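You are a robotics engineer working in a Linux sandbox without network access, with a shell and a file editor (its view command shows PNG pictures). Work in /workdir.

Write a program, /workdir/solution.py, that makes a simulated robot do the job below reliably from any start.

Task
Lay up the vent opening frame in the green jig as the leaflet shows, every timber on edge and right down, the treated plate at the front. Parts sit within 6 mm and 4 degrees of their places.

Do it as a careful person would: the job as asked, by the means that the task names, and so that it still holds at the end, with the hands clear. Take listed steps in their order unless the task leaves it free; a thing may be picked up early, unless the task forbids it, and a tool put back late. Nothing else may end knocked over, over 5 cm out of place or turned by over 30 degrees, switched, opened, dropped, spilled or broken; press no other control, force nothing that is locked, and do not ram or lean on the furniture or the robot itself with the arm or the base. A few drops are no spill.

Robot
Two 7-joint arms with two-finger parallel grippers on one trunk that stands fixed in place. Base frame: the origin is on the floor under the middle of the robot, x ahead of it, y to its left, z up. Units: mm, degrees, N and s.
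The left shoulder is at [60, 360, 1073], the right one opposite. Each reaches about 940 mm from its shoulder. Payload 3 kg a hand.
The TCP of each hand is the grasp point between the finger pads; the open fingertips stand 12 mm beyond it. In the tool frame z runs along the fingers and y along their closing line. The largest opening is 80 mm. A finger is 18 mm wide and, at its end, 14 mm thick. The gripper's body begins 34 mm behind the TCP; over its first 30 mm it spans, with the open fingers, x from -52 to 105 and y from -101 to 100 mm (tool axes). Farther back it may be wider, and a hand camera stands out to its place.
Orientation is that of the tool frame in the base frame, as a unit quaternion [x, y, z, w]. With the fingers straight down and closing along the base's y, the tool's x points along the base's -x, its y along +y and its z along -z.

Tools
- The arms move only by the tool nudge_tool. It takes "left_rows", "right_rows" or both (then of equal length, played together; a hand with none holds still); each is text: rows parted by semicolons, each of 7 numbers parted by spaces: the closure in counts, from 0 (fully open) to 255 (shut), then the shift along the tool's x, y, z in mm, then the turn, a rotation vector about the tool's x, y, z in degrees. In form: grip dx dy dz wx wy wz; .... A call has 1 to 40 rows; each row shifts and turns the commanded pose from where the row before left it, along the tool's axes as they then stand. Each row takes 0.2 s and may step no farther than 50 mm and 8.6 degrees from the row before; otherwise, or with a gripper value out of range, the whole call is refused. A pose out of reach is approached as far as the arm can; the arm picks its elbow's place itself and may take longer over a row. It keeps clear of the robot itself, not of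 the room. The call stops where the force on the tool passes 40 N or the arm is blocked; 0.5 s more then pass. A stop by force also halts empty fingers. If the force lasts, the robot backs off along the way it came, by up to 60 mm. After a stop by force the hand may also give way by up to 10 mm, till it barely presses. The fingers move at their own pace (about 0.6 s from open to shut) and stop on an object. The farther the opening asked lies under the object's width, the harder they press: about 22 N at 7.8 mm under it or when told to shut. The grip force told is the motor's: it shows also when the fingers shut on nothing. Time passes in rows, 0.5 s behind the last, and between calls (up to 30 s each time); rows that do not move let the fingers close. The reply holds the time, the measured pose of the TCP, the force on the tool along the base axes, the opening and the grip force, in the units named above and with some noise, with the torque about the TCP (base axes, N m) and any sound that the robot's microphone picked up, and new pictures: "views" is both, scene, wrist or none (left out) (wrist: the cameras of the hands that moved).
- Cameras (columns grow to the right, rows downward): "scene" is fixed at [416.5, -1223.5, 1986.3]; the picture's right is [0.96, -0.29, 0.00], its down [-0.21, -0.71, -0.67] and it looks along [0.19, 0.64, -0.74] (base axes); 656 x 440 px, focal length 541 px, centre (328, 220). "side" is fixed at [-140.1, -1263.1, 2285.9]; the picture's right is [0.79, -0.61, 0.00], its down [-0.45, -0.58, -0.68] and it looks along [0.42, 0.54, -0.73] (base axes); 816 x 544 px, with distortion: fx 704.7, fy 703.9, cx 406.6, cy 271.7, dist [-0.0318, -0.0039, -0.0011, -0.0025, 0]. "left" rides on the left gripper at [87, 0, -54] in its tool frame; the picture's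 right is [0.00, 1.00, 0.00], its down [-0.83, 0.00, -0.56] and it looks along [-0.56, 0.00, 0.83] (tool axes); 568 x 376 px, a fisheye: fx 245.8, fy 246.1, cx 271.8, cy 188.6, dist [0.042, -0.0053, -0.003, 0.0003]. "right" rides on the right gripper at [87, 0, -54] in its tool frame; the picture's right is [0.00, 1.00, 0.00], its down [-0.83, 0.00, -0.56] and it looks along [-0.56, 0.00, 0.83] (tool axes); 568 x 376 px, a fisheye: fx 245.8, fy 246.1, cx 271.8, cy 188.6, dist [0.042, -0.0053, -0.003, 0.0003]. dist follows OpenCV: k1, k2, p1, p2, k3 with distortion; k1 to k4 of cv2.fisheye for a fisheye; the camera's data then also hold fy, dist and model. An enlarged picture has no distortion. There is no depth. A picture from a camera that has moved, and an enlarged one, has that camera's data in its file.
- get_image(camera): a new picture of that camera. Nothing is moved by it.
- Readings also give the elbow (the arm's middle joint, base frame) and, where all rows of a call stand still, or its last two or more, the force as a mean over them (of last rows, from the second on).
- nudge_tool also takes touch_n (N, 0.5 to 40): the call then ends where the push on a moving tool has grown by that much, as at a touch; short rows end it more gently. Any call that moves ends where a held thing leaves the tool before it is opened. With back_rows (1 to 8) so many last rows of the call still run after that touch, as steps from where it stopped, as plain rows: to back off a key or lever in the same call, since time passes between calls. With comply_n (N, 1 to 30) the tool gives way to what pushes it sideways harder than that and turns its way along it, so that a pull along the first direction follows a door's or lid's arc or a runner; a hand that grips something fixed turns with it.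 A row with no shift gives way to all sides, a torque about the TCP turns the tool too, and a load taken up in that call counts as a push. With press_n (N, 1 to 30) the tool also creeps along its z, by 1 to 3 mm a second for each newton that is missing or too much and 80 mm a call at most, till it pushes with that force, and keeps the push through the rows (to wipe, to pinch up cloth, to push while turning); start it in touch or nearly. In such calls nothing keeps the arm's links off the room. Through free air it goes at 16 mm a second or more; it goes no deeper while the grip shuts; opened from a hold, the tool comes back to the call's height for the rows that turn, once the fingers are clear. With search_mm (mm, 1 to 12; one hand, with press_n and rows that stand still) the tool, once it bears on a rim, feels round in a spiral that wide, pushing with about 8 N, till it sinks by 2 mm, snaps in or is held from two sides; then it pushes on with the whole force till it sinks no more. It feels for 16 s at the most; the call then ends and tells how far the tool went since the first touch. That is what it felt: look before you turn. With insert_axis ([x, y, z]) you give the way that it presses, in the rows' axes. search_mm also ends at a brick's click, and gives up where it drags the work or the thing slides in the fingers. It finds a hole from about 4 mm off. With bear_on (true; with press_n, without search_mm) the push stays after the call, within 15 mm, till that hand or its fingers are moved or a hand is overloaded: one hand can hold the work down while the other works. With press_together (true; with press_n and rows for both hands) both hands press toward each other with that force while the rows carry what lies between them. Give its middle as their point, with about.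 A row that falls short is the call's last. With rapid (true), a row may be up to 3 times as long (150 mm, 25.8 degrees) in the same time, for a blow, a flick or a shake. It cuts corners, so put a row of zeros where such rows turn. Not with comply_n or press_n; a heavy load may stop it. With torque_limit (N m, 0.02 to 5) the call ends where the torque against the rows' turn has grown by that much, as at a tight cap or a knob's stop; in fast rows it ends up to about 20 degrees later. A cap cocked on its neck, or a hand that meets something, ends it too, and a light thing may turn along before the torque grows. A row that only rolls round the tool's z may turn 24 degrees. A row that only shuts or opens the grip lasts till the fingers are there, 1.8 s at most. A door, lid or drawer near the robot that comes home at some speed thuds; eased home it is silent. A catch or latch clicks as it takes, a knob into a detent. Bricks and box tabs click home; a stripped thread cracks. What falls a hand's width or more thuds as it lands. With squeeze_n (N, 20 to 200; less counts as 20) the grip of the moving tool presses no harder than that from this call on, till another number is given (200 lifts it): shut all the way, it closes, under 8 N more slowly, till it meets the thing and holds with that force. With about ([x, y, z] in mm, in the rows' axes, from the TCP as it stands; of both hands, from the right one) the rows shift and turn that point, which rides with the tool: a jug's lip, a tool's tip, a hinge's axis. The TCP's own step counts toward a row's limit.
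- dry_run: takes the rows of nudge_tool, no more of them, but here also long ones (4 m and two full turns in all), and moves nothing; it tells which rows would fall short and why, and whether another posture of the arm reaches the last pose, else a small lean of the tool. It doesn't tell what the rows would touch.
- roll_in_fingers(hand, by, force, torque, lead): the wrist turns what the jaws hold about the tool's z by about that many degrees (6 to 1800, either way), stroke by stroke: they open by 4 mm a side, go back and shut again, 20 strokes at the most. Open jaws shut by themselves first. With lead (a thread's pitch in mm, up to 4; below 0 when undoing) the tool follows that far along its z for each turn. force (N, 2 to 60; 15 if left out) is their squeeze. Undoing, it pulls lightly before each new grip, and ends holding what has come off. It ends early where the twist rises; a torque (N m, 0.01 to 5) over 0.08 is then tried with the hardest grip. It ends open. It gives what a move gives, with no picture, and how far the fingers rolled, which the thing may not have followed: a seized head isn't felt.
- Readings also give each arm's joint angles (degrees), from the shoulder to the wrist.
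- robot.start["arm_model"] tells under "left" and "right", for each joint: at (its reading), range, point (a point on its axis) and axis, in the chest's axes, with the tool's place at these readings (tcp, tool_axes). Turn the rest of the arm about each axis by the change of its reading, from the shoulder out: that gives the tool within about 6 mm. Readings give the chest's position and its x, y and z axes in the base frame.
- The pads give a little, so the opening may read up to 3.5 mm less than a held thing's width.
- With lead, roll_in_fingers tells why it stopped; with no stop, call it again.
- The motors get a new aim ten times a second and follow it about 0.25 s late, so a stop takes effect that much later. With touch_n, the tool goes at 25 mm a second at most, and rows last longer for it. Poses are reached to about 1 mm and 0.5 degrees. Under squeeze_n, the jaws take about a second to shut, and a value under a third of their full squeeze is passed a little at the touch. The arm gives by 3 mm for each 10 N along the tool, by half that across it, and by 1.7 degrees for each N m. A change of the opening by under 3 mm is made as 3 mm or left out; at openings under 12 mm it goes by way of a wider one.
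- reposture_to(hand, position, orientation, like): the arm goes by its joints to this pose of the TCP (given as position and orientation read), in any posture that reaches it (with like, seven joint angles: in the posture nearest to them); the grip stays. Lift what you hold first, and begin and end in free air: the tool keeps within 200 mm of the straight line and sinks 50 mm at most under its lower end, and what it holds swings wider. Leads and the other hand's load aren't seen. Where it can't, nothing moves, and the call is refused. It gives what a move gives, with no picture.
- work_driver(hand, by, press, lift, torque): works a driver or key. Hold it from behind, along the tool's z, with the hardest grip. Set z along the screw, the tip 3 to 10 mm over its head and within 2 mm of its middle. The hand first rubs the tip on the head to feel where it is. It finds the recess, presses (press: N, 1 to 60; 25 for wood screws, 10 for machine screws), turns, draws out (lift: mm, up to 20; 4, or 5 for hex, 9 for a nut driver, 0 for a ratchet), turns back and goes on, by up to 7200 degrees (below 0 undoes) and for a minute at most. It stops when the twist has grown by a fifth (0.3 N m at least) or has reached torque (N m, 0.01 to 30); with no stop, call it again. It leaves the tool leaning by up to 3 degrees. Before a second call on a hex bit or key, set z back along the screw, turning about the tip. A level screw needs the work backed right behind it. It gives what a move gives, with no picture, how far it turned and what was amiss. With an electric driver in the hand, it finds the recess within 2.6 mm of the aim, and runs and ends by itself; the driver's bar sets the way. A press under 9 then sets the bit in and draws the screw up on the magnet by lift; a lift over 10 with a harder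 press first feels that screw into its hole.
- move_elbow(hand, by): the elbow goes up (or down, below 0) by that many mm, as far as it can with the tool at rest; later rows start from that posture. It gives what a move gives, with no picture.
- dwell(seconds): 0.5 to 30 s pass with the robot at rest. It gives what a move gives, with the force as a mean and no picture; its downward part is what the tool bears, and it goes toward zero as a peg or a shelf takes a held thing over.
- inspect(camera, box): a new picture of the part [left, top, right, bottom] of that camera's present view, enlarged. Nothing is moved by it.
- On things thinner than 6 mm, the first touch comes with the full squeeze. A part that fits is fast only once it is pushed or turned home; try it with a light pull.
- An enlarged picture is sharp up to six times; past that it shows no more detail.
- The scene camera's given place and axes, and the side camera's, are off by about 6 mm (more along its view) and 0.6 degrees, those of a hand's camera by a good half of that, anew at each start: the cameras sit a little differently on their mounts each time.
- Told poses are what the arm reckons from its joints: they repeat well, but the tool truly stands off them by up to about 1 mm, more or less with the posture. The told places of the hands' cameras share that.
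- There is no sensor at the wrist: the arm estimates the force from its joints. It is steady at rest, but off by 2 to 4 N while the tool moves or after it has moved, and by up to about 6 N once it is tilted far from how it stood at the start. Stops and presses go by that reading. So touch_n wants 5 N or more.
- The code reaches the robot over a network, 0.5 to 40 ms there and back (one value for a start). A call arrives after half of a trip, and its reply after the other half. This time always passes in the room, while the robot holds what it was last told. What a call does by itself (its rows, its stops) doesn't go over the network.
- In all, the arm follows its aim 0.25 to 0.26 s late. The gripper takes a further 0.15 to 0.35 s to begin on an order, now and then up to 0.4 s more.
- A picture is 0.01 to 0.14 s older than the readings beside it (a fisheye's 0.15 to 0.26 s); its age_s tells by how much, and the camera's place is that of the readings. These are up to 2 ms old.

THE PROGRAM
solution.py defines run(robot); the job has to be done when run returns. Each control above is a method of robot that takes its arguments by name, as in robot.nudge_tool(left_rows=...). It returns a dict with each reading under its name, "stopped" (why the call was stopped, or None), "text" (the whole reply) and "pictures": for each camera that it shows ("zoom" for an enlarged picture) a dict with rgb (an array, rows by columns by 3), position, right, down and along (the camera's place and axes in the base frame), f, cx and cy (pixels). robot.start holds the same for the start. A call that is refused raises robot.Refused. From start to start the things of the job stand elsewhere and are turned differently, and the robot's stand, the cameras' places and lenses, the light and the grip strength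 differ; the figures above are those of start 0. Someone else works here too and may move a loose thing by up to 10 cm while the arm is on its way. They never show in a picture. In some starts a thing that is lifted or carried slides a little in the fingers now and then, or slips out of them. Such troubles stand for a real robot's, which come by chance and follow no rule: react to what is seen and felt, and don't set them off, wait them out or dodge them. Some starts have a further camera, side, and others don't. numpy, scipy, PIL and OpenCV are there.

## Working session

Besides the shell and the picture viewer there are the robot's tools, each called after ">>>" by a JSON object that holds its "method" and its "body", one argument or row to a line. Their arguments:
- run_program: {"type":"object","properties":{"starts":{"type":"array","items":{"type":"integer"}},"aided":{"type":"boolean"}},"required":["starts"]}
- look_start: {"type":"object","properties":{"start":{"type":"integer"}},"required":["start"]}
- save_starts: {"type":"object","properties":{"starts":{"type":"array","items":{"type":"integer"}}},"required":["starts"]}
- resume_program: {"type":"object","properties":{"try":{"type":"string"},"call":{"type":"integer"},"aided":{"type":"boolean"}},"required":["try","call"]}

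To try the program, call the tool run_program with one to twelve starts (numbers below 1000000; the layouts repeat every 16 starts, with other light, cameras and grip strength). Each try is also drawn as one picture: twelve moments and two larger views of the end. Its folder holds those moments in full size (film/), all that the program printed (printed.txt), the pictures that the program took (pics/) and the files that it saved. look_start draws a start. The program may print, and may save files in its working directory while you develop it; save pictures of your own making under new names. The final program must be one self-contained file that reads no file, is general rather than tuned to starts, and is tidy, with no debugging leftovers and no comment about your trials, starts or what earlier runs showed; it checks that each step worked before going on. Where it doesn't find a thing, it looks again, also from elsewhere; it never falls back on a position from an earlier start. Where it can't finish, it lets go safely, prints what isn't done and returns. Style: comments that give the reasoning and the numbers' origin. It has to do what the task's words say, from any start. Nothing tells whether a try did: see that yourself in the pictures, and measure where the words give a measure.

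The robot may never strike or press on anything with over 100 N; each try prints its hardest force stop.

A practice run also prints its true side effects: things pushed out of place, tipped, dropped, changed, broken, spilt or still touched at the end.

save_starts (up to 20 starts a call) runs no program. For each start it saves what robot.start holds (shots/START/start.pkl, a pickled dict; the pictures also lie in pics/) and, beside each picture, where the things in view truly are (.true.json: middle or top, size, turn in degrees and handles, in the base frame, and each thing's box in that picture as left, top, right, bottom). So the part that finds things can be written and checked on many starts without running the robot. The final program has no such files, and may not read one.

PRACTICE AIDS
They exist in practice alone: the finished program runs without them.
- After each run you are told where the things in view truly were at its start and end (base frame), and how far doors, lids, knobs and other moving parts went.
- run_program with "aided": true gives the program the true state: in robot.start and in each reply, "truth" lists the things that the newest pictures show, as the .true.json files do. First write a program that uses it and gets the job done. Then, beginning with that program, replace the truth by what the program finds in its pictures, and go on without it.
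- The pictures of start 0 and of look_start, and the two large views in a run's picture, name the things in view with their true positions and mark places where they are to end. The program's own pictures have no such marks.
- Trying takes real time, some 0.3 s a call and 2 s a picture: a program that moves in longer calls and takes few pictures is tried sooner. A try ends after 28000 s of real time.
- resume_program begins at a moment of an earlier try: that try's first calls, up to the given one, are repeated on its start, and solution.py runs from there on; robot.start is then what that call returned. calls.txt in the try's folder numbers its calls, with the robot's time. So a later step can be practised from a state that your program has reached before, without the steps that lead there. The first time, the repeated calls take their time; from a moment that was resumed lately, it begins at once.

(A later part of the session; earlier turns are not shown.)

```bash
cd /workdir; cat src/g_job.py
```

```text
# ---------------------------------------------------------------- the job

MOVES = 90                      # the most moves to make before giving up


def cheapest(moves):
    return min(filter(None, moves), key=lambda move: move.cost, default=None)


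class Job:
    def __init__(self, robot):
        self.arms = [Arm(robot, "right"), Arm(robot, "left")]
        self.timbers = []       # those whose place is known, apart from one in a hand
        self.leaflet = None
        self.area = None        # corners of the part of the bench on which timbers stood
        self.parked = set()
        self.made = []          # for each move so far: the timber, the tool at it, and its goal
        self.unclear = []       # timbers that a close look failed to show
        self.lost = []          # where missing timbers were seen last
        self.patience = 0       # the highest cost of a stroke that is still worth a try

    # ------------------------------------------------------------ moving about

    def height(self):
        """A height at which the empty hand clears everything, even with a lean."""
        return max([HIGH] + [t.heights()[1] for t in self.timbers]) + 55

    def park(self, arm):
        """Takes the arm up and out to its side, where the other one never comes."""
        if arm not in self.parked:
            rest = arm.frame.inv() @ Pose(PARKING[arm.name], DOWN)
            try:
                arm.travel(rest, min(max(self.height(), arm.pose.p[2] + 40), rest.p[2]))
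            except Mishap:
                if not arm.wound_up():
                    raise
            if arm.wound_up():
                arm.unwind()
            self.parked.add(arm)

    def use(self, arm):
        self.park(next(other for other in self.arms if other is not arm))
        if arm.wound_up():
            self.park(arm)
        self.parked.discard(arm)
        return arm

    def nearest(self, place):
        return min(self.arms, key=lambda arm: np.linalg.norm(arm.shoulder - place))

    def others(self, timber):
        return [t for t in self.timbers if t is not timber]

    def solids(self, timber=None):
        """All that the hand and this timber must keep clear of."""
        return FIXED + [self.leaflet] + self.others(timber)

    # ------------------------------------------------------------ getting to know the bench

    def find_jig(self, arm):
        """The jig's frame within some mm, from views down onto the bench."""
        for x, y in ((560, -150), (560, 0), (560, -350), (680, -150)):
            R = DOWN @ turn(Y, 10)
            arm.travel(Pose(np.array([x, y, 1250]) - R @ MOUNT.p, R), 0)
            frame = spot_jig(arm.picture(), heights=range(740, 901, 20))
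            if frame:
                return frame
        raise Stuck("the jig wasn't found")

    def calibrate(self, arm):
        """Fixes the jig's frame for this arm, and the error of its camera's mount.

        Views with the hand turned both ways tell the two apart; a touch gives the height.
        """
        views = []
        for x, y, z, twist, lean in ((-130, 60, 330, 0, 10), (-130, 150, 210, 0, 0),
                                     (-110, 90, 210, 90, 0), (-40, 170, 320, 90, 10),
                                     (30, 130, 300, 180, 5), (20, 150, 230, 180, 10)):
            R = turn(Z, -arm.side * twist) @ DOWN @ turn(Y, lean)
            arm.travel(Pose((x, arm.side * y, z) - R @ MOUNT.p, R), self.height())
            views.append(arm.picture())
        arm.frame, arm.error, _ = calibrate(views, arm.frame, False)
        above = Pose((16, arm.side * 110, RIM + TIP + 25), turn(Z, -arm.side * 90) @ DOWN)
        arm.opening = 0.0
        arm.travel(above, self.height())
        if not arm.feel(above.shifted(-50 * Z), force=7, step=2):
            raise Stuck("the jig's vent block wasn't felt where it was seen")
        arm.frame = arm.frame.shifted(Z * (arm.pose.p[2] - RIM - TIP))
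        arm.frame, arm.error, miss = calibrate(views, arm.frame, True)
        arm.opening = 80.0
        arm.move(above.shifted(100 * Z))
        if miss > 1.0:          # a good fit misses by 0.3 pixels
            raise Stuck("the jig's edges weren't made out")

    def missing(self):
        kinds = [slot.kind for slot in SLOTS]
        for timber in self.timbers:
            kinds.remove(timber.kind)
        return kinds

    def survey(self, arm):
        """Finds the timbers that stand on this arm's side of the jig."""
        eyes = [(x, arm.side * y, 390) for x, y in
                ((-150, 390), (20, 400), (70, 500), (20, 590), (-150, 570))]
        tops = lattice(range(-280, 361, 80), arm.side * np.arange(300, 681, 76), [BENCH + HIGH])
        views = arm.scan(eyes, tops, self.height())
        region = Box.spanning(-400, 400, arm.side * 270, arm.side * 720, BENCH - 5, 140)
        self.timbers += search(self.missing(), views, region, self.timbers, False)

    def rescan(self, place):
        """Looks round a place, to check the timbers known there and find those that are missing."""
        arm = self.use(self.nearest(place))
        arm.opening = 80.0
        region = Box(Pose((*place[:2], 140)), (380, 380, 165))
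        foot, span = place * (1, 1, 0), range(-270, 271, 90)
        eyes = [foot + (x, y, 400) for x, y in
                ((-110, -90), (50, -80), (-20, 0), (50, 80), (-110, 90))]
        points = foot + lattice(span, span, [HIGH])
        views = arm.scan(eyes, points[points[:, 0] > min(foot[0], -BOARD[0]) - 60], 320)
        doubted = [t for t in self.timbers if self.recheck(t, views) is False
                   or backing(t, views, JIG + self.others(t)) < -0.15]
        self.timbers = [t for t in self.timbers if t not in doubted]
        self.lost += doubted
        if self.missing():
            known = [self.leaflet, *self.timbers]
            self.timbers += search(self.missing(), views, region, known, True, self.lost)
        # One that was only covered by another is still where it was.
        for timber in self.lost:
            if timber.kind in self.missing() and gaps([timber], FIXED + self.timbers).min() > -5:
                covered = gaps([timber.shifted(40 * Z)], self.timbers).min() < -5
                if (covered or timber in doubted) and self.recheck(timber, views) is not False:
                    self.timbers.append(timber)
        self.lost = [t for t in self.lost if t.kind in self.missing() and t not in self.timbers]

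    def recheck(self, timber, views):
        """Whether the views show the timber about where it was; None if they show too little."""
        blockers = JIG + self.others(timber)
        top = timber.corners()[np.argsort(timber.corners()[:, 2])[4:]]
        if (sum(view.shows(top, blockers) for view in views) > 1).sum() < 4:
            return None
        return self.refit(timber, views)

    def refit(self, timber, views):
        """Takes the timber's pose from the views, and tells whether they show it about there."""
        axis = abs(timber.pose.R[2]).argmax()
        free = [(axis + 1) % 3, (axis + 2) % 3, axis + 3] if timber.level() else range(6)
        fitted, clarity = refine(timber, views, JIG + self.others(timber), (9, 6, 4, 2.5), free, 32)
        seen = bool(clarity > CLEAR and same_place(timber, fitted, 10))
        if seen:
            timber.pose = fitted.pose
        return seen

    def find_missing(self, place=None):
        """Looks at the place, then all over the bench, till all twelve timbers are known."""
        if place is not None:
            self.rescan(place)
        places = [np.array([x, y, 0.0]) for x in (-100, 120) for y in range(-600, 601, 240)]
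        places.sort(key=lambda other: np.linalg.norm(other - (0 if place is None else place)))
        for other in places:
            if self.missing():
                self.rescan(other)
        # A fallen timber may hide another, which will show when the first is moved.
        if self.missing() and all(t.tilt() < 6 and t.heights()[0] < 6 for t in self.timbers):
            raise Stuck("not found: " + ", ".join(self.missing()))

    # ------------------------------------------------------------ one timber

    def confirm(self, timber, views):
        """Makes sure of a timber before it is touched.

        One that isn't seen is searched for. If that finds it at the same place, its edges are
        merely faint.
        """
        if not (self.refit(timber, views) or any(same_place(timber, t, 10) for t in self.unclear)):
            self.timbers.remove(timber)
            self.unclear.append(timber)
            raise Mishap("a timber isn't where it was", timber.pose.p)

    def close_views(self, arm, timber):
        """Views from above the timber's near end, and from both its sides if it doesn't stand."""
        top = timber.heights()[1]
        ends = timber.pose.apply(np.outer((-1, 1), X * timber.half[0])) + Z * timber.extent(Z) / 2
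        end = min(ends, key=lambda point: np.linalg.norm(point - arm.shoulder))
        eyes = [np.array([*end[:2], top + 150])]
        if timber.tilt() > 0.5:
            across = unit(np.cross(Z, timber.pose.R[:, 0]))
            eyes += [timber.pose.p + 230 * Z + side * 70 * across for side in (-1, 1)]
        return [arm.look(eye, [end, timber.pose.p], self.height()) for eye in eyes]

    def pick(self, plan):
        """Looks at the timber closely and grips it."""
        arm, timber = self.use(plan.arm), plan.timber
        arm.opening = plan.grasp.opening
        views = self.close_views(arm, timber)
        self.refit(timber, views)
        up = (timber.pose @ face_up(timber)[0]).R[:, 2]
        arm.travel(plan.contact().shifted(70 * up), self.height())
        self.confirm(timber, views + [arm.picture()])
        arm.move(plan.contact().shifted(40 * up))
        self.timbers.remove(timber)
        if arm.feel(plan.contact(), force=12):
            raise Mishap("the fingers met something", timber.pose.p)
        arm.take(timber)

    def carry(self, plan):
        """Takes the held timber to above its goal."""
        arm, timber = plan.arm, plan.arm.carried()
        # The planned route has margin enough for the few mm by which the grip may differ.
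        way = (route(arm, timber, arm.held.pose.inv(), plan.goal, self.solids())
               or (timber.pose.shifted(Z * (plan.way[0].p - timber.pose.p)), *plan.way[1:]))
        arm.move(arm.holding(way[0]), step=20)
        arm.check_hold()
        arm.move(*map(arm.holding, way), step=22, spin=6)

    def set_down(self, plan):
        arm = plan.arm
        arm.check_hold()
        arm.move(arm.holding(plan.goal.shifted(16 * Z)), step=20)
        arm.feel(arm.holding(plan.goal.shifted(-3 * Z)), force=10, step=3)
        timber = arm.let_go(plan.grasp.opening)
        self.timbers.append(timber.at(Pose([*timber.pose.p[:2], plan.goal.p[2]], plan.goal.R)))
        arm.move(arm.pose.shifted(60 * Z), step=15)

    def insert(self, plan):
        """Sets the timber in one end first, pushes that end home, and lowers the other.

        That finds the slot from 2.5 mm off lengthwise; sideways the chamfers guide it by 3 mm.
        """
        arm, slot = plan.arm, plan.slot
        opening = min(arm.held.extent(Y) + 10 + 3 * plan.roll, 80)
        snug = 0.0 if slot.tilt else 1.0     # a cripple stays pushed against the sole plate
        clear, deep, off = slot.entry + DIP + 4, slot.entry - DIP, -slot.aside
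        shift = np.zeros(3)

        def at(*place):
            pose = slot.posed(plan.flip, plan.roll, *place)
            return arm.holding(pose.shifted(shift - plan.short * slot.home))

        for miss in (0, 2, -2, 0):
            shift = shift @ slot.toward * slot.toward + miss * slot.sideways
            arm.check_hold()
            arm.move(at(clear, -4, off, slot.tilt), step=15)
            stopped = arm.feel(at(deep, -4, off, slot.tilt), at(deep, 2.5, off, slot.tilt),
                               at(deep, 2.5, off, 0), at(deep - 5, snug, off, 0),
                               at(deep - 8, snug, 0.5, 0), force=25, step=3, spin=0.6)
            swing = arm.check_hold(stopped)
            if abs(swing) > 2.5 and slot.tilt:
                # It has caught at one end, so it belongs nearer to the other, now lower one.
                shift -= 2 * slot.toward * np.sign(arm.carried().pose.R[:, 0] @ slot.toward
                                                   * arm.carried().pose.R[2, 0])
            elif not stopped:
                height = release_height(at(0, snug, 0.5), self.solids(), opening)
                if arm.feel(at(height or -1.5, snug, 0.5), force=18):
                    arm.check_hold(True)
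                # A cripple isn't looked at in the fingers, so it may hang lower than reckoned.
                left = arm.carried().pose.p[2] - HIGH / 2 - height - plan.roll / 3
                if left < (22 if snug else 6):
                    break
            arm.move(arm.pose.shifted(Z * (clear - arm.carried().heights()[0])), step=10)
        else:
            raise Mishap(f"the {slot.kind} doesn't go into its place", slot.box.pose.p)
        timber = arm.let_go(opening)
        self.timbers.append(timber.at(slot.box.pose.shifted(-plan.short * slot.home)))
        arm.move(arm.pose.shifted(60 * Z), step=15)
        if not plan.short:
            self.examine(arm, self.timbers[-1])

    def reach_in(self, stroke, start):
        """Takes the shut fingers down to where a stroke starts."""
        arm = self.use(stroke.arm)
        arm.opening = 0.0
        clear = max(stroke.timber.heights()[1], HIGH) + TIP + 15
        arm.travel(start.shifted(Z * max(clear - start.p[2], 10)), self.height())
        if arm.feel(start, force=12):
            raise Mishap("the fingers met something", stroke.timber.pose.p)
        return arm

    def push_home(self, stroke, slot):
        """Slides a timber against what it is to lie beside."""
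        arm = self.reach_in(stroke, stroke.path[0])
        arm.feel(stroke.path[-1], force=16, step=3)
        back = arm.pose.shifted(-6 * slot.home)
        arm.move(back, back.shifted(90 * Z), step=15)
        arm.opening, stroke.timber.pose = 80.0, slot.box.pose
        self.examine(arm, stroke.timber)

    def stroke(self, stroke):
        """Tips or slides a timber, and looks what has come of it."""
        arm, timber, planned = self.use(stroke.arm), stroke.timber, stroke.timber.pose
        arm.opening = 80.0
        self.confirm(timber, self.close_views(arm, timber))
        start, touch, *rest = (timber.pose @ planned.inv() @ pose for pose in stroke.path)
        self.reach_in(stroke, start)
        way = unit(touch.p - start.p)
        if arm.feel(touch.shifted(4 * way), force=5, step=2):
            rest = [pose.shifted(way * ((arm.pose.p - touch.p) @ way)) for pose in rest]
        if stroke.press:
            arm.play([np.zeros(6)] * 3 + arm.rows(rest, 4, 2), press_n=stroke.press)
        else:
            arm.play(arm.rows(rest, 3, 2))
        arm.play(arm.rows([arm.pose.shifted(100 * Z)], 12, 2))
        self.find_missing(stroke.end())

    def examine(self, arm, timber):
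        """Measures from both sides how a timber has come to rest in its slot."""
        middle, across = timber.pose.p * (1, 1, 0), timber.pose.R[:, 1]
        top = timber.corners()[1::2]
        height = HIGH + max(170, 1.1 * timber.half[0])
        eyes = [middle + side * 60 * across + height * Z for side in (-1, 1)]
        views = [arm.look(eye, top, self.height()) for eye in eyes]
        blockers = JIG + self.others(timber)
        fitted, clarity = refine(timber, views, blockers, (5, 4, 2.5), (0, 1, 2, 4, 5), 32)
        if clarity < CLEAR or not any(slot.holds(fitted) for slot in SLOTS):
            self.timbers.remove(timber)
            raise Mishap("a timber doesn't sit as it should", timber.pose.p)
        timber.pose = Pose([*fitted.pose.p[:2], HIGH / 2], turn(Z, fitted.pose.heading()))

    # ------------------------------------------------------------ the order of work

    def loose(self):
        return [t for t in self.timbers if not any(slot.holds(t) for slot in SLOTS)]

    def open_slots(self):
        return [slot for slot in SLOTS if not any(map(slot.holds, self.timbers))]

    def worn(self, move):
        """An extra cost for a move like one made before, so that others get a turn."""
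        tool, end = move.contact(), move.end()
        return sum(45 * np.exp(-np.linalg.norm(tool.p - made.p) / 100
                               - np.linalg.norm(tool.R - made.R) / 2
                               - np.linalg.norm(end - ended) / 40)
                   for timber, made, ended in self.made
                   if timber.kind == move.timber.kind and same_place(timber, move.timber, 30))

    def best_carry(self, plans, solids, useful=lambda plan: True):
        """The cheapest useful plan for which there is a route; a high route costs more."""
        best = None
        plans = [plan._replace(cost=plan.cost + worn) for plan in plans
                 if (worn := self.worn(plan)) < self.patience + 40]
        for plan in sorted(plans, key=lambda plan: plan.cost)[:60]:
            if best and plan.cost >= best.cost - 5:
                break
            way = route(plan.arm, plan.timber, plan.grasp.tool, plan.goal, solids)
            if way and useful(plan):
                cost = plan.cost + 0.5 * max(way[0].p[2] - 1.5 * HIGH - HEADROOM, 0)
                best = plan._replace(cost=cost, way=way) if not best or cost < best.cost else best
        return best

    def best_stroke(self, strokes, *how):
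        """The cheapest of these strokes that keeps the timber on the bench and off the leaflet."""
        def astray(timber):
            low, high = self.area + ((-20, -40), (20, 40))
            return (np.linalg.norm(timber.pose.p[:2] - np.clip(timber.pose.p[:2], low, high))
                    + max(15 - gaps([timber], [self.leaflet]).min(), 0))

        best = cheapest(stroke._replace(cost=stroke.cost + self.worn(stroke))
                        for arm in self.arms for stroke in strokes(arm, *how)
                        if astray(stroke.sweep[-1]) <= astray(stroke.timber))
        return best if best and best.cost < self.patience else None

    def slot_plans(self, timber, slots, solids):
        if timber.tilt() < 55:
            for arm in self.arms:
                options = grasps(arm, timber, solids)
                for slot in slots:
                    yield from into_slot(arm, timber, options, slot, solids)

    def put_aside(self, timber, solids, keep, helper, useful=lambda spot: True, stand=False):
        """A plan to put the timber down on a useful spot outside the room that is to be kept.

        To stand a cripple up, the hand leans by 45 degrees one way, and then the other.
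        """
        leans = (-45, 45) if stand else LEANS
        options = [(arm, grasps(arm, timber, solids, leans)) for arm in self.arms]
        if not any(found for _, found in options):
            return None
        after = timber.at(Pose(timber.pose.p)) if stand else timber
        spots = free_spots(after, solids + keep, self.area, helper)
        plans = [plan for arm, found in options
                 for plan in onto_spots(arm, timber, found, spots, solids)]
        return self.best_carry(plans, solids, lambda plan: useful(timber.at(plan.goal)))

    def tipping(self, timber, solids):
        """A move that stands a fallen timber up. Only a cripple fits the jaws as it lies."""
        if timber.kind == "cripple":
            return self.put_aside(timber, solids, FRAME, self.nearest(timber.pose.p), stand=True)
        return self.best_stroke(tippings, timber, solids)

    def direct(self, timber, slots, solids, keep):
        """A move that takes the timber to one of the slots or, with none, out of the way."""
        if slots:
            return self.best_carry(self.slot_plans(timber, slots, solids), solids)
        return self.put_aside(timber, solids, keep, self.nearest(timber.pose.p))

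    def indirect(self, timber, slots, solids, keep):
        """A move that leads to a direct one: to stand the timber up, hand it over or slide it."""
        def grip(spot):
            return cheapest(Carry(grasp.cost, arm, spot, grasp, spot.pose)
                            for arm in self.arms for grasp in grasps(arm, spot, solids)[:1])

        def useful(spot):
            if fallen:
                return self.tipping(spot, solids)
            return any(self.slot_plans(spot, slots, solids))

        gripped = grip(timber)
        fallen = timber.tilt() > 55 or (timber.tilt() > 6 and not gripped)
        if fallen and (move := self.tipping(timber, solids)):
            return move
        if gripped:
            helper = self.nearest((slots[0].box if slots else timber).pose.p)
            return slots and self.put_aside(timber, solids, keep, helper, useful)
        tries = []
        for way, travel in sorted(shifts(timber, solids), key=lambda shift: shift[1]):
            # A standing timber would topple if it were dragged sideways by its top.
            slide = pushes if not fallen and timber.extent(way) < HIGH * 1.5 else drags
            move = self.best_stroke(slide, timber, way, travel, solids)
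            if move:
                after = timber.shifted((travel - 2) * way)
                later = grip(after) or (fallen and self.tipping(after, solids))
                if later:
                    return move._replace(later=later.room())
                tries.append(move._replace(cost=move.cost + 0.1 * np.linalg.norm(
                    after.pose.p - self.nearest(after.pose.p).shoulder)))
        # As a last resort any slide will do, best toward the robot: it may settle another way.
        return cheapest(tries) if self.patience > 100 else None

    def solve(self, timbers, slots, keep, busy=()):
        """The next move for one of the timbers, or else for the fewest that are in its way."""
        targets = timbers + [slot.box for slot in slots]
        near = [t for t in self.loose() if t not in busy and gaps([t], targets).min() < 110]
        near.sort(key=lambda t: gaps([t], targets).min())
        sets = [list(some) for size in range(4) for some in itertools.combinations(near[:6], size)]
        for gone in sets:
            for method in (self.direct, self.indirect):
                move = cheapest(method(t, slots, [s for s in self.solids(t) if s not in gone], keep)
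                                for t in timbers if t not in gone)
                if move and gone:
                    move = self.solve(gone, [], keep + move.room(), [*busy, move.timber])
                if move:
                    return move
        return None

    def next_move(self):
        """What to do toward filling a slot of the leaflet's next step, and the slot for a push."""
        waiting = self.open_slots()
        slots = [slot for slot in waiting if slot.step == waiting[0].step]
        for slot, timber in itertools.product(SLOTS, self.timbers):
            short = slot.lacks(timber)
            # It is pushed 3 mm past its place, to take up the play of the joints behind it.
            if short and (slot in waiting and timber in self.loose() or slot.holds(timber)
                          and gaps([timber], [s.shaft for s in slots]).min() < -2.5):
                stroke = self.best_stroke(pushes, timber, slot.home, short + 3, self.solids(timber))
                if stroke:
                    return stroke, slot
        # What has fallen into the jig is seen to first, before it is built in.
        shafts = [slot.shaft for slot in waiting]
        for timber in sorted(self.loose(), key=lambda t: -t.heights()[1]):
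            fallen_in = timber.tilt() > 6 and gaps([timber], FRAME).min() < 0
            if fallen_in or gaps([timber], shafts).min() < -2.5:
                move = (timber.kind == slots[0].kind and self.solve([timber], slots, shafts)
                        or self.solve([timber], [], shafts))
                if move:
                    return move, None
        # A cripple far back takes a leaning hand, for which the finished frame leaves no room.
        for timber in self.loose():
            if timber.kind == "cripple" and not any(
                    grasps(arm, timber, FIXED + FRAME) for arm in self.arms):
                move = timber.tilt() < 6 and self.direct(timber, [], self.solids(timber), FRAME)
                if move:
                    return move, None
        return self.solve([t for t in self.loose() if t.kind == slots[0].kind], slots, shafts), None

    def advance(self):
        for timber in self.timbers:
            timber.pose = upright(timber)
        for self.patience in (50, 95, 200):
            move, slot = self.next_move()
            if move:
                break
        else:
            raise Stuck(f"no {self.open_slots()[0].kind} can be got to its place")
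        self.made.append((move.timber.at(move.timber.pose), move.contact(), move.end()))
        if slot:
            self.push_home(move, slot)
        elif isinstance(move, Stroke):
            self.stroke(move)
        else:
            self.pick(move)
            self.carry(move)
            (self.insert if move.slot else self.set_down)(move)
            if self.missing():
                self.find_missing(move.contact().p)

    def put_back(self, arm):
        """Puts a timber that is still in the hand on a free spot, or else straight down."""
        timber, solids = arm.carried(), self.solids()
        grasp = Grasp(0, arm.held.pose.inv(), min(arm.width + 14, 80))
        spots = free_spots(timber, solids + FRAME, self.area, arm)
        plan = self.best_carry(onto_spots(arm, timber, [grasp], spots, solids), solids)
        with contextlib.suppress(Mishap):
            if plan:
                self.carry(plan)
                self.set_down(plan)
        if arm.held:
            arm.feel(arm.pose.shifted(Z * (BENCH - 3 - arm.carried().heights()[0])), force=10)
            arm.held = None

    def withdraw(self):
        """After a mishap: frees the hand at work and takes it up."""
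        for arm in self.arms:
            if arm not in self.parked:
                if arm.held:
                    self.put_back(arm)
                if arm.opening == 0 and arm.width > 5:
                    arm.grip(min(arm.width + 10, 80))
                arm.play(arm.rows([arm.pose.shifted(Z * max(200 - arm.pose.p[2], 20))], 15, 5))

    def get_ready(self):
        """Finds the jig, the leaflet and the timbers."""
        right, left = self.arms
        right.frame = left.frame = self.find_jig(self.use(right))
        for arm in self.arms:
            arm.frame = right.frame
            self.calibrate(self.use(arm))
            self.survey(arm)
        behind = lattice((250, 450), (-220, 50, 320), (0, 150))
        self.leaflet = find_leaflet(left.scan([(-80, 200, 400), (-80, 0, 400)], behind, 200))
        self.find_missing()
        middles = np.array([t.pose.p[:2] for t in self.timbers])
        self.area = np.array([middles.min(0) + (20, 0), middles.max(0)])

    def work(self):
        """Fills the slots, which takes 17 to 19 moves when nothing goes wrong."""
        doubt = None            # a place to look at before going on
        for _ in range(MOVES):
            try:
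                if doubt is not None:
                    self.withdraw()
                    self.find_missing(doubt)
                    doubt = None
                if not self.open_slots():
                    return
                self.advance()
            except Mishap as mishap:
                print("Looking again, as", mishap)
                doubt = mishap.place
        raise Stuck("too many moves have failed")


def run(robot):
    job = Job(robot)
    troubles = (Stuck, Mishap, robot.Refused)
    try:
        job.get_ready()
        job.work()
    except troubles as trouble:
        print("Stopped, as", trouble)
        with contextlib.suppress(*troubles):
            job.withdraw()
    for arm in job.arms:
        with contextlib.suppress(*troubles):
            job.park(arm)
    if job.open_slots():
        print("Not in place:", ", ".join(slot.kind for slot in job.open_slots()))
    else:
        print("The frame is laid up.")
```

```bash
cd /workdir; cat tmp/t4.py; cat rv.py; cat t_cal.py; cat data.py; ls runs | wc -l; ls runs | tail -40; grep -c . tmp/b_c8.txt; grep -v -i ' ok' tmp/b_c8.txt | tail -20
```

```text
import sys; sys.path.insert(0,'/workdir')
import numpy as np, lib, rv, cv2
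from lib import *; from data import sheet,draw
np.set_printoptions(suppress=True,linewidth=200,precision=1)
r=rv.Run('046_start65'); v0=r.tagged('find_jig'); print(len(v0)); f=spot_jig(v0[-1],range(740,901,20)); print(f.p,f.heading())
V=r.tagged('calibrate')[:6]; fr,e,m=calibrate(V,f,False); print(fr.p,e,m)
v0[-1].place(f,np.zeros(6))
sheet([draw(v,JIG) for v in [v0[-1]]+V[:5]],'a',3,420)
fr,e,m=calibrate(V,Pose((711,-150,818)),False); print(fr.p,e,m)
# rebuild the Views of a debug run
import pickle,glob,numpy as np,cv2,lib
from data import sheet,draw,KIND,J0
class Run:
    def __init__(s,d):
        s.d=d if '/' in d else 'runs/'+d; D=pickle.load(open(s.d+'/dbg.pkl','rb')); s.views,s.states=D['views'],D['states']
        s.files=sorted(glob.glob(s.d+'/pics/*_zoom.png'),key=lambda f:int(f.split('/')[-1].split('_')[0]))[-len(s.views):]
    def view(s,i):
        d=s.views[i]; pic=dict(d['meta'],rgb=cv2.imread(s.files[i])[:,:,::-1].copy())
        v=lib.View(pic,d['tcp'],d['opening'],lib.Pose(*d['frame']),d['error']); v.rgb=pic['rgb']; v.n=d['n']; v.stack=d['stack']; v.truth=d['truth']; return v
    def between(s,a,b): return [s.view(i) for i,d in enumerate(s.views) if a<=d['n']<=b]
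    def tagged(s,t): return [s.view(i) for i,d in enumerate(s.views) if t in d['stack']]
    def timbers(s,n):
        st=[x for x in s.states if x['n']<=n][-1]; return [lib.Box.timber(k,lib.Pose(p,R)) for k,p,R in st['timbers']]
def label(im,t): cv2.putText(im,str(t),(5,25),0,0.9,(255,255,0),2); return im
if __name__=='__main__':
    import sys
    r=Run(sys.argv[1]); a,b=int(sys.argv[2]),int(sys.argv[3]); V=r.between(a,b); T=r.timbers(int(sys.argv[4])) if len(sys.argv)>4 else []
    sheet([label(draw(v,T),f'{v.n} {v.camera.p.round()}') for v in V],'a',min(len(V),4),420 if len(V)>3 else 540)
def dots(v,t,B=()):
    im=v.rgb.copy(); P,A,one,other,ch=lib.outline(t.kind,32); R=t.pose.R; P=t.pose.apply(P-0.4*ch*(one+other)); s,seen=v.support(P,A@R.T); sight=v.camera.p-P
    seen&=((sight*(one@R.T)).sum(1)>0)|((sight*(other@R.T)).sum(1)>0); seen&=~lib.hidden(P,v.camera.p,B,margin=3,skip=0)
    for q,x in zip(v.project(P)[seen],s[seen]): cv2.circle(im,tuple(q.astype(int).tolist()),3,(255,0,0) if x<.15 else (255,200,0) if x<.4 else (0,160,0),-1)
    return im
from lib import *; from data import *; import time,pickle
C={}
for s in (0,1,3,5,6,9,10,13):
    D=load(s)
    for h in('right','left'):
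        V=[View(D[f'cal{h}{i}']['pic'],D[f'cal{h}{i}']['tool'][0],80) for i in range(6)]
        f,e,m=calibrate(V,Pose([710,-150,D['touch'+h][2]-TIP-RIM]),True)
        C[s,h]=(f.p,f.R,e)
pickle.dump(C,open('tmp/cal.pkl','wb'))
import pickle,glob,numpy as np,cv2
def load(s):
    D={}
    for f in sorted(glob.glob(f'/workdir/runs/010_start{s}/data*.pkl')): D.update(pickle.load(open(f,'rb')))
    return D
def sheet(ims,name,cols=3,w=520):
    ims=[cv2.resize(np.ascontiguousarray(i),(w,int(w*i.shape[0]/i.shape[1])),interpolation=cv2.INTER_AREA) for i in ims]
    h=max(i.shape[0] for i in ims); ims=[np.pad(i,((0,h-i.shape[0]),(0,0),(0,0))) for i in ims]
    while len(ims)%cols: ims.append(ims[0]*0)
    cv2.imwrite(f'/workdir/pics/{name}.png',np.vstack([np.hstack(ims[i:i+cols]) for i in range(0,len(ims),cols)])[:,:,::-1])
KIND={'treated sole plate':'sole plate','top plate':'top plate','king stud':'king stud','header piece':'header','jack stud':'jack stud','cripple block':'cripple','rough sill':'sill'}
def pinhole(c,f=230,n=640):
    from vis0 import proj
    R=np.array([c['right'],c['down'],c['along']]); u,v=np.meshgrid(np.arange(n),np.arange(480))
    P=np.stack([(u-n/2)/f,(v-260)/f,u*0+1.],-1)@R*100+c['position']; uv=proj(c,P).astype('f')
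    o={k:c[k] for k in('position','right','down','along')}; o.update(f=f,cx=n/2,cy=260,rgb=cv2.remap(c['rgb'],uv[...,0],uv[...,1],cv2.INTER_CUBIC))
    return o,(cv2.remap(np.ones(c['rgb'].shape[:2],'f'),uv[...,0],uv[...,1],1)>.99)&(o['rgb'].max(-1)>3)
def view(D,k,cal):
    import lib
    d=D[k]; p,R,e=cal[d['hand']]; c=d['pic']; m=None
    if 'model' in c: c,m=pinhole(c)
    v=lib.View(c,d['tool'][0],d['width'],lib.Pose(p,R),e); v.rgb=c['rgb']
    if m is not None: v.free&=cv2.erode(m.astype(np.uint8),np.ones((7,7)))
    return v
def cals(s):
    C=pickle.load(open('/workdir/tmp/cal.pkl','rb')); return {h:C[s,h] for h in('left','right')}
def draw(v,boxes,col=(255,0,0),im=None):
    import lib
    im=v.rgb.copy() if im is None else im
    for b in boxes:
        q=v.project(b.corners())
        for i in range(8):
            for k in(1,2,4):
                if i&k==0: cv2.line(im,tuple((q[i]*8).astype(int).clip(-1e6,1e6).astype(int).tolist()),tuple((q[i|k]*8).astype(int).clip(-1e6,1e6).astype(int).tolist()),col,1,cv2.LINE_AA,3)
    return im
J0=np.array([710,-150,818.])
114
032_start45
033_start45
034_start45
035_start45
036_start0
037_start40
038_start40
039_start40
040_start40
041_start40
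042_start0
043_start43
044_start46
044_start47
044_start48
044_start49
044_start50
044_start51
044_start52
044_start53
045_start54
045_start55
045_start56
045_start57
045_start58
045_start59
045_start60
045_start61
045_start62
045_start63
046_start64
046_start65
046_start66
046_start67
046_start68
046_start69
046_start70
046_start71
046_start72
046_start73
282
17 FAIL 24s kin flat pitched bench low | lki rki:drag0 rki:drag34 rki:drag29 rki:drag17 rki:drag19 rki:drag0 rki:drag40 rki:drag45 rki:drag31 FLOOR  
46 TIMEOUT
66 FAIL 93s top lean level jig low | rto:drag83 rki>17,-390 rto:drag8 rto:drag101 rto:drag141 rto:drag170 rto:drag207 rto:drag236 rto:drag275 rto:drag190 STUCK no top plate can be got to its place  
103 FAIL 13s kin edge pitched jig low | rki>-6,-367 STUCK no top plate can be got to its place  
141 FAIL 13s kin edge pitched jig low | rki>11,-409 STUCK no top plate can be got to its place  
190 TIMEOUT
225 FAIL 95s sol flat level jig high | lso:drag0 lso:drag26 lso:rake38 lso:drag19 lso:drag26 lso:rake39 lso:rake2 lso rto lki rki rhe rhe:home12 lhe>-163,352 rhe lja lja>-103,352 rja rcr rcr:home14 rcr rcr:home14  
242 TIMEOUT
294 FAIL 86s top flat pitched jig high | rto:rake14 !was rto:rake22 !was rto:rake37 rto:rake43 rto:rake46 rto:drag20 rto:rake30 rto:drag12 rto:drag20 rto:rake35 rto:drag18 rto:rake46 rto:drag17 rto:drag0 rto:rake10 rto:drag2 rto:rake37 rto lki rki:drag0 rki:drag27 rki:rake7  
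305 FAIL 20s kin edge pitched jig low | lki>-54,383 STUCK no top plate can be got to its place  
331 TIMEOUT
356 TIMEOUT
376 FAIL 203s top edge pitched jig low | rto:drag101 lto:drag123 rto:drag106 rto:drag93 rto:drag136 rto:drag156 lto:drag168 rto:drag152 rto:drag194 rto:drag194 lto:drag214 rto:drag181 rto:drag155 rto:drag242 rto:drag257 STUCK no top plate can be got to its place  
386 FAIL 56s top flat pitched jig low | rto:drag82 rto:drag8 rto:drag99 rto:drag138 rto:drag165 rto:drag204 rto:drag225 rto:drag176 rto:drag280 STUCK no top plate can be got to its place  
```

```bash
cd /workdir; pkill -f xargs; pkill -f m_rec; cat tmp/dbg.py; ls runs/*/dbg.pkl | wc -l; cat src/e_arm.py
```

```text
# ======== development wrapper (not part of the solution)
import pickle as _pk, time as _tm, sys as _sys, traceback as _tb
np.set_printoptions(suppress=True, linewidth=220, precision=1)
_K={'treated sole plate':'sole plate','top plate':'top plate','king stud':'king stud','header piece':'header','jack stud':'jack stud','cripple block':'cripple','rough sill':'sill'}
_S={'truth':[],'clock':0,'n':0,'views':[],'short':[],'job':None,'states':[]}
def log(*a,short=False):
    t=' '.join(str(x) for x in a)
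    with open('log.txt','a') as f: f.write(f"{_S['n']:4d} {_S['clock']:5.0f} {t}\n")
    if short: _S['short'].append(f"[{_S['n']}] {t}")
class _Proxy:
    def __init__(s,r): s._r=r; s.start=r.start; s.Refused=r.Refused; _S['truth']=r.start.get('truth',[])
    def __getattr__(s,name):
        def call(**k):
            _S['n']+=1
            r=getattr(s._r,name)(**k)
            if r.get('truth'): _S['truth']=r['truth']
            _S['clock']=r.get('clock',_S['clock']); _S['reply']=r
            for h in('left','right'):
                j=r.get(h+'_joint angles')
                if j is not None and (h+'_rows' in k or k.get('hand')==h):
                    w=max(abs(j[0]),abs(j[2]),abs(j[4]))
                    if abs(w-_S.get(h,0))>20 and max(w,_S.get(h,0))>70 or name=='reposture_to': log('   joints',name[:5],h,np.round(j),np.round(r[h+'_position']))
                    if abs(w-_S.get(h,0))>20: _S[h]=w
            if r.get('stopped'): log('   stop:',r['stopped'][:110], np.array(r.get('left_wrist_force' if 'left_rows' in k else 'right_wrist_force')))
            if 'out of reach' in r.get('text',''): log('   SHORT',[l for l in r['text'].split('\n') if 'out of reach' in l][0][-90:],short=True)
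            snd=[l for l in r.get('text','').split('\n') if 'thud' in l or 'sound' in l.lower()]
            if snd: log('   sound:',snd[0][:100])
            return r
        return call
def _true(t):
    c=[x for x in _S['truth'] if _K.get(x['name'])==t.kind]
    if not c: return ''
    x=min(c,key=lambda x:np.linalg.norm(np.array(x['centre'])-(710,-150,818)-t.pose.p))
    d=t.pose.p-(np.array(x['centre'])-(710,-150,818))
    return f"err {d} yaw {(t.pose.heading()-x['yaw']+90)%180-90:.1f} truetilt {x['tilt']}"
def _show(t): return f"{t.kind} {t.pose.p} h{t.pose.heading():.1f} t{t.tilt():.1f} {_true(t)}"
def _wrap(owner,name,before=None,after=None):
    f=getattr(owner,name) if not isinstance(owner,dict) else owner[name]
    def g(*a,**k):
        if before: before(*a,**k)
        r=f(*a,**k)
        if after: after(r,*a,**k)
        return r
    if isinstance(owner,dict): owner[name]=g
    else: setattr(owner,name,g)
def _view(r,self,picture,tcp,opening,frame=Pose(),error=np.zeros(6)):
    st=[f.name for f in _tb.extract_stack() if f.name not in('g','<listcomp>','<genexpr>')]
    _S['views'].append(dict(n=_S['n'],meta={k:v for k,v in picture.items() if k!='rgb'},tcp=np.array(tcp),opening=opening,frame=(frame.p,frame.R),error=np.array(error),stack=st[-7:-1],truth=_S['truth']))
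_wrap(View,'__init__',after=_view)
def _state(job):
    _S['states'].append(dict(n=_S['n'],timbers=[(t.kind,t.pose.p,t.pose.R) for t in job.timbers],truth=_S['truth'],arms={a.name:(a.frame.p,a.frame.R,a.error,a.aim.p,a.aim.R,a.opening) for a in job.arms},leaflet=job.leaflet and (job.leaflet.pose.p,job.leaflet.pose.R,job.leaflet.half),area=job.area,parked=[a.name for a in job.parked]))
_wrap(Job,'__init__',after=lambda r,j,*a:_S.update(job=j))
_wrap(Job,'advance',before=_state)
_wrap(Job,'calibrate',after=lambda r,j,a:log('cal',a.name,a.frame.p,round(a.frame.heading(),2),a.error))
_wrap(Job,'survey',after=lambda r,j,a:[log('  seen',_show(t)) for t in j.timbers if t.pose.p[1]*a.side>0])
_wrap(globals(),'find_leaflet',after=lambda r,*a:log('leaflet',(r.pose@Pose((-30,0,0))).apply([(0,210,-148),(0,-210,-148)])[:,:2].round().tolist()))
def _pick(j,p):
    g=p.grasp.tool; M=g.R if g.R[1,1]>0 else turn(Z,180)@g.R
    log(f"PICK {p.arm.name} {_show(p.timber)} d{44.5-g.p[2]:.0f} L{turn_of(DOWN@M)[1]:.0f} u{g.p[0]:.0f} o{p.grasp.opening:.0f} r{p.roll} -> {'slot' if p.slot else 'bench'} {p.goal.p}")
_wrap(Job,'pick',before=_pick)
def _kind(m): return 'drag' if m.press else 'push' if len(m.path)==3 else 'lever' if len(m.path)>9 else 'rake'
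_wrap(Job,'stroke',before=lambda j,m:log(f"STROKE {m.arm.name} {_kind(m)} cost {m.cost:.0f} {_show(m.timber)} from {m.path[1].p} to {m.path[-1].p}"))
_wrap(Job,'push_home',before=lambda j,m,s:log(f"HOME {m.arm.name} {_show(m.timber)}"))
# forced drops: the fingers open at a chance moment of a carry
def _carry(j,p):
    _S['drop']=None
    if _S['drops']>0 and _S['rng'].random()<_S['chance'].get(p.timber.kind,_S['chance']['']):
        a,b=p.timber.pose.p,p.goal.p; _S['drop']=(p.arm,np.linalg.norm((a-b)[:2])*_S['rng'].uniform(0.02,0.8),b); _S['drops']-=1
_wrap(Job,'carry',before=_carry,after=lambda *a:_S.update(drop=None))
_play=Arm.play
def _dropping(arm,rows,**k):
    d=_S.get('drop')
    if d and d[0] is arm and arm.held:
        aim=arm.aim
        for i,row in enumerate(rows):
            aim=aim.nudged(row)
            if np.linalg.norm(((arm.frame.inv()@aim@arm.held.pose).p-d[2])[:2])<d[1]:
                _S['drop']=None; text=arm.words(rows[:i+4])[arm.name+'_rows'].split('; ')[-40:]
                if i+4>40: _play(arm,rows[:i-36]); text=arm.words(rows[i-36:i+4])[arm.name+'_rows'].split('; '); rows=rows[i-36:]; i=36
                c=round(255*(1-min(arm.width+12,80)/80))
                text=[t if n<max(i-2,0) else str(c)+t[3:] for n,t in enumerate(text)]
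                arm.read(arm.robot.nudge_tool(**{arm.name+'_rows':'; '.join(text)})); arm.aim=Pose(arm.told.p,arm.told.R)
                place,arm.held=arm.carried().pose.p,None
                raise Mishap('FORCED drop',place)
    return _play(arm,rows,**k)
Arm.play=_dropping
# a timber that is believed to be elsewhere stands for one that has been moved
def _moved(j,p):
    if _S['moves']>0 and _S['rng'].random()<0.2 and p.timber.tilt()<1 and p.timber.pose.p[2]<30:
        for _ in range(50):
            by=np.append(_S['rng'].uniform(-1,1,2),0)*_S['rng'].choice([20,70]); t=p.timber.shifted(by)
            if gaps([t],JIG+j.others(p.timber)).min()>3: log('FAKE move',by,short=True); p.timber.pose=t.pose; _S['moves']-=1; return
_wrap(Job,'pick',before=_moved)
_S.update(drops=0,moves=0,chance={'':0.35})
_wrap(Arm,'take',after=lambda r,a,t:log('  took',a.width,_S['reply'].get(a.name+'_finger_force'),_show(a.carried())))
_wrap(globals(),'in_fingers',after=lambda r,h,v,*a:log(f"  hold slide {(h.pose.p-r[0].pose.p)@h.pose.R[:,2]:.1f} swing {turn_of(r[0].pose.R@h.pose.R.T)[1]:.1f} score {r[1]:.2f}"))
_wrap(Arm,'feel',after=lambda r,a,*p,**k:log('  feel',r,'tcp',a.pose.p,'F',a.force,_show(a.carried()) if a.held else ''))
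def _refine(r,t,v,b=(),spans=None,free=None,most=16):
    who=_sys._getframe(2).f_code.co_name
    if who=='examine': log('  exam',_show(r[0]),f'clarity {r[1]:.2f}')
    if who=='refit' and (len(v)<5 or r[1]<0.3): log('  fit',len(v),_show(r[0]),f'clarity {r[1]:.2f}')
_wrap(globals(),'refine',after=_refine)
_wrap(Job,'rescan',before=lambda j,p:(_state(j),log('RESCAN',p,j.missing())),after=lambda r,j,p:([log('  loose',_show(t)) for t in j.loose() if not t.level() or t.tilt()>1 or t.pose.p[2]>28 or not any(k==t.kind and np.linalg.norm(p-t.pose.p)<3 for k,p,R in _S['states'][-1]['timbers'])],log('  missing',j.missing())))
_wrap(Mishap,'__init__',before=lambda m,why,place:log('MISHAP',why,np.round(place),short=True))
_wrap(Stuck,'__init__',before=lambda m,*a:log('STUCK',*a,short=True))
_run=run
def run(robot):
    t0=_tm.time(); _S['rng']=np.random.default_rng(int(abs(robot.start['left_position'][0])*100)+_S.get('seed',0))
    try: _run(_Proxy(robot))
    except Exception: log('CRASH',_tb.format_exc()[-900:],short=True)
    _state(_S['job'])
    _pk.dump({k:_S[k] for k in('views','states')},open('dbg.pkl','wb'))
    log('END',f"{_tm.time()-t0:.0f}s real, {len(_S['views'])} views, open {len(_S['job'].open_slots())}",short=True)
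    print('\n'.join(_S['short'][-8:]))
67

# ---------------------------------------------------------------- the arms

class Mishap(Exception):
    """Things aren't as they were thought to be around this place: look there again."""

    def __init__(self, why, place):
        super().__init__(why)
        self.place = np.array(place, float)


class Stuck(Exception):
    """There is no way to go on."""


@functools.lru_cache(None)
def hand_parts(opening):
    """The hand in the tool's frame; its underside was measured by touch."""
    tips = [Box(Pose((0, side * (opening / 2 + 7), -11)), (9.5, 7, 11 + TIP)) for side in (-1, 1)]
    backs = [Box(Pose((0, side * (opening / 2 + 13), -12), turn(X, side * 12)), (10.5, 7, 23))
             for side in (-1, 1)]
    return tips + backs + [Box.spanning(-22, 22, -101, 101, -70, -34),      # body
                           Box.spanning(-52, 0, -101, 101, -70, -42),       # its cable socket
                           Box.spanning(72, 106, -35, 35, -70, -45),        # camera
                           Box.spanning(-60, 120, -105, 105, -150, -70),
                           Box.spanning(-110, 110, -110, 110, -270, -150)]  # wrist


def hand_boxes(tool, opening):
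    return [box.at(tool @ box.pose) for box in hand_parts(opening)]


def hand_room(tools, opening, solids):
    """For each pose of the tool, how far each part of the hand stays from the solids."""
    p, R, half = stacked(hand_parts(opening))
    places, axes = np.array([tool.p for tool in tools]), np.array([tool.R for tool in tools])
    parts = ((p @ axes.transpose(0, 2, 1) + places[:, None]).reshape(-1, 3),
             (axes[:, None] @ R).reshape(-1, 3, 3), np.tile(half, (len(tools), 1)))
    return clearance(parts, stacked(solids)).min(1).reshape(len(tools), -1)


class Arm:
    """One arm. Its poses are in the jig's frame, as this arm's own camera has found it."""

    def __init__(self, robot, name):
        self.robot, self.name = robot, name
        self.side = 1 if name == "left" else -1
        self.frame, self.error = Pose(), np.zeros(6)
        self.read(robot.start)
        self.aim = self.told    # the commanded pose, which the rows move on from
        self.opening = 80.0
        self.held = None        # the timber in the fingers, in the tool's frame

    def read(self, reply):
        axes = Rotation.from_quat(reply[self.name + "_orientation"]).as_matrix()
        self.told = Pose(reply[self.name + "_position"], axes)
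        self.width = reply[self.name + "_gripper_width"]
        self.force = np.array(reply[self.name + "_wrist_force"])
        self.joints = np.array(reply[self.name + "_joint angles"])

    @property
    def pose(self):
        return self.frame.inv() @ self.told

    @property
    def shoulder(self):
        return self.frame.local(SHOULDER[self.name])

    def twist(self, R):
        """The hand's turn about the vertical, counted the way in which the wrist has room."""
        M = R @ DOWN
        angle = np.degrees(np.arctan2(M[1, 0] - M[0, 1], M[0, 0] + M[1, 1]))
        return (135 - self.side * angle) % 360 - 135

    def reaches(self, pose):
        """Whether the arm gets there; the pose may hold several places."""
        way = pose.p - WRIST_BACK * pose.R[:, 2] - self.shoulder
        x, y, z = (way @ pose.R).T
        aside = np.hypot(x, y) - WRIST_SIDE
        stretch = np.hypot(z, aside)
        if stretch.max() > WRIST_REACH or stretch.min() < WRIST_NEAR:
            return False
        # With the elbow up, the hand can't bend back much beyond the line of the forearm.
        cosine = (stretch ** 2 + FOREARM ** 2 - UPPER_ARM ** 2) / (2 * stretch * FOREARM)
        if np.degrees(np.arctan2(aside, z) - np.arccos(cosine)).min() < 12:
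            return False
        last = -self.side * np.degrees(np.arctan2(way[..., 1], way[..., 0])) - self.twist(pose.R)
        return LAST_JOINT[0] < last.min() and last.max() < LAST_JOINT[1]

    def between(self, one, other, part):
        """The pose part of the way from one to the other, never through the wrist's dead end."""
        swing = self.side * (self.twist(one.R) - self.twist(other.R))
        rest = turn_of(one.R.T @ turn(Z, -swing) @ other.R)
        R = turn(Z, part * swing) @ one.R @ turn(rest, part)
        return Pose(one.p + part * (other.p - one.p), R)

    def rows(self, poses, step, spin):
        """Rows through the poses, of step mm and spin degrees at most, easing in and out."""
        path = [self.aim] + [self.frame @ pose for pose in poses]
        marks = np.cumsum([0] + [
            max(np.linalg.norm(b.p - a.p) / step, 1e-3,
                2 * np.linalg.norm(turn_of(a.R.T @ self.between(a, b, 0.5).R)) / spin)
            for a, b in zip(path, path[1:])])
        count = int(np.ceil(marks[-1])) + 2 * (marks[-1] > 0.3)
        speeds = np.minimum(np.minimum(np.arange(count), np.arange(count)[::-1]) + 1, 3)
        rows, last = [], path[0]
        for mark in np.cumsum(speeds) / speeds.sum() * marks[-1]:
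            k = min(np.searchsorted(marks, mark), len(poses))
            part = (mark - marks[k - 1]) / (marks[k] - marks[k - 1])
            pose = self.between(path[k - 1], path[k], part)
            change, last = last.inv() @ pose, pose
            rows.append([*change.p, *turn_of(change.R)])
        return rows

    def words(self, rows):
        closure = round(255 * (1 - self.opening / 80))
        text = "; ".join(f"{closure} " + " ".join(f"{v:.4f}" for v in row) for row in rows)
        return {self.name + "_rows": text}

    def play(self, rows, **options):
        """Runs the rows and tells whether they were stopped."""
        for i in range(0, len(rows), 40):
            reply = self.robot.nudge_tool(**self.words(rows[i:i + 40]), **options)
            self.read(reply)
            for row in rows[i:i + 40]:
                self.aim = self.aim.nudged(row)
            off = self.aim.inv() @ self.told
            twisted = np.linalg.norm(turn_of(off.R))
            # A stop, or a row out of reach, ends the call and leaves the aim about at the tool.
            stopped = reply["stopped"] or "out of reach" in reply["text"]
            if stopped or "press_n" in options or np.linalg.norm(off.p) > 8 or twisted > 4:
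                self.aim = Pose(self.told.p, self.told.R if twisted > 1 else self.aim.R)
            gone = "left the tool" in (reply["stopped"] or "")
            if self.held and (gone or self.width < self.held.extent(Y) - 6):
                place, self.held = (self.pose @ self.held.pose).p, None
                raise Mishap("a timber slipped from the fingers", place)
            if stopped:
                return True
        return False

    def move(self, *poses, step=40.0, spin=7.5):
        """Goes through free air."""
        if self.play(self.rows(poses, step, spin)):
            raise Mishap("the arm was held up", self.pose.p)
        # A pose is met within 0.5 mm, so what stays over several moves is a slip of the aim.
        off = self.aim.inv() @ self.told
        self.aim = self.aim.nudged([*(0.5 * off.p), *(0.25 * turn_of(off.R))])

    def feel(self, *poses, force, step=5.0, spin=2.0):
        """Goes slowly and tells whether a push of this force has stopped it."""
        return self.play(self.rows(poses, step, spin), touch_n=force)

    def grip(self, opening):
        """Sets the fingers, and waits out their 0.75 s of delay and 0.6 s of travel."""
        if opening != self.opening:
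            self.opening = opening
            self.play([np.zeros(6)] * 6)

    def drawn_in(self, pose):
        """The pose, moved toward the shoulder as far as it takes to come within reach."""
        inward = unit((self.shoulder - pose.p) * (1, 1, 0))
        nearer = (pose.shifted(pull * inward) for pull in range(0, 400, 10))
        return next(filter(self.reaches, nearer), pose)

    def travel(self, pose, height):
        """Takes the empty hand to the pose, by way of this height."""
        here = self.pose
        if np.linalg.norm((here.p - pose.p)[:2]) < 15 and abs(turn_of(here.R.T @ pose.R)).max() < 5:
            return self.move(pose)
        # A hand that leans far hangs lower than its fingers.
        height += max(p.p[2] - TIP - box.heights()[0]
                      for p in (here, pose) for box in hand_boxes(p, 80))
        up, over = (p.shifted(Z * max(height - p.p[2], 0)) for p in (here, pose))
        if here.p[2] < height:
            self.move(self.drawn_in(up))
        way = (self.between(up, over, part) for part in np.linspace(0.1, 1, 10))
        self.move(*map(self.drawn_in, way))
        if pose.p[2] < height:
            self.move(pose)

    def wound_up(self):
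        """Near the shoulder, joints 1 and 3 line up and may wind against each other."""
        return abs(self.joints[[0, 2, 4]]).max() > 95

    def unwind(self):
        """Goes to the parking place by the joints, into a posture with room to all sides."""
        self.read(self.robot.reposture_to(hand=self.name, position=list(PARKING[self.name]),
                                          orientation=[0, 1, 0, 0], like=POSTURE))
        self.aim = self.told

    def picture(self, box=WIDE, frame=None):
        # Pictures are up to 0.26 s old, so the arm must have stood for that long.
        self.play([np.zeros(6)] * 2)
        reply = self.robot.inspect(camera=self.name, box=box)
        return View(reply["pictures"]["zoom"], self.told.p, self.width,
                    frame or self.frame, self.error)

    def look(self, eye, points, height, weights=None):
        """A view of the points from the eye, or from as near to it as the arm reaches."""
        options, here = [], self.twist(self.pose.R)
        inward = unit((self.shoulder - eye) * (1, 1, 0))
        for pull, twist, lean in itertools.product(
                range(0, 400, 20), range(-30, 181, 30), range(-30, 31, 15)):
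            R = turn(Z, -self.side * twist) @ DOWN @ turn(Y, lean)
            pose = Pose(eye + pull * inward - R @ MOUNT.p, R)
            if self.reaches(pose):
                u, v, w = (pose @ MOUNT).local(points).T
                # The wide picture, less its lower part, where the fingers are.
                shown = (abs(u) < 0.97 * w) & (v > -1.25 * w) & (v < 0.35 * w)
                cost = pull + 0.2 * (abs(twist - here) + abs(lean))
                options.append((cost - 400 * np.average(shown, weights=weights), pose))
        if not options:
            raise Stuck(f"the {self.name} hand can't look at {np.round(eye)}")
        self.travel(min(options, key=lambda option: option[0])[1], height)
        return self.picture()

    def scan(self, eyes, points, height):
        """A view from each eye, turned toward those points that have been seen least so far."""
        views, seen = [], np.zeros(len(points))
        for eye in eyes:
            views.append(self.look(np.array(eye, float), points, height, 0.3 ** seen))
            seen += views[-1].shows(points)
        return views

    def take(self, timber):
        """Shuts the fingers on the timber. They centre it and square it up."""
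        seat = self.pose.inv() @ timber.pose
        across = abs(seat.R[1]).argmax()
        self.grip(0.0)
        if abs(self.width - 2 * timber.half[across]) > 5:
            raise Mishap("the fingers didn't find the timber's sides", timber.pose.p)
        normal = seat.R[:, across] * np.sign(seat.R[1, across])
        square = turn(unit(np.cross(normal, Y)), np.degrees(np.arccos(min(normal[1], 1.0))))
        self.held = timber.at(Pose(square @ seat.p * (1, 0, 1), square @ seat.R))

    def check_hold(self, pushed=False):
        """Looks how the held timber sits in the fingers; tells by how many degrees it swung."""
        if self.held.kind == "cripple":
            return 0.0          # too short to swing, and for its edges to tell
        now, score = in_fingers(self.held, self.picture(CLOSE, self.told), pushed)
        swing = turn_of(now.pose.R @ self.held.pose.R.T)[1]
        # A true fit scores 0.3 and more, and errs by up to 1.5 mm and 1 degree.
        if score < 0.25 or (abs(swing) < 1.2 and np.linalg.norm(now.pose.p - self.held.pose.p) < 2):
            return 0.0
        self.held = now
        return swing

    def holding(self, pose):
        """The tool's pose that puts the held timber at this pose."""
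        return pose @ self.held.pose.inv()

    def carried(self):
        return self.held.at(self.pose @ self.held.pose)

    def let_go(self, opening):
        timber, self.held = self.carried(), None
        self.grip(opening)
        return timber
```

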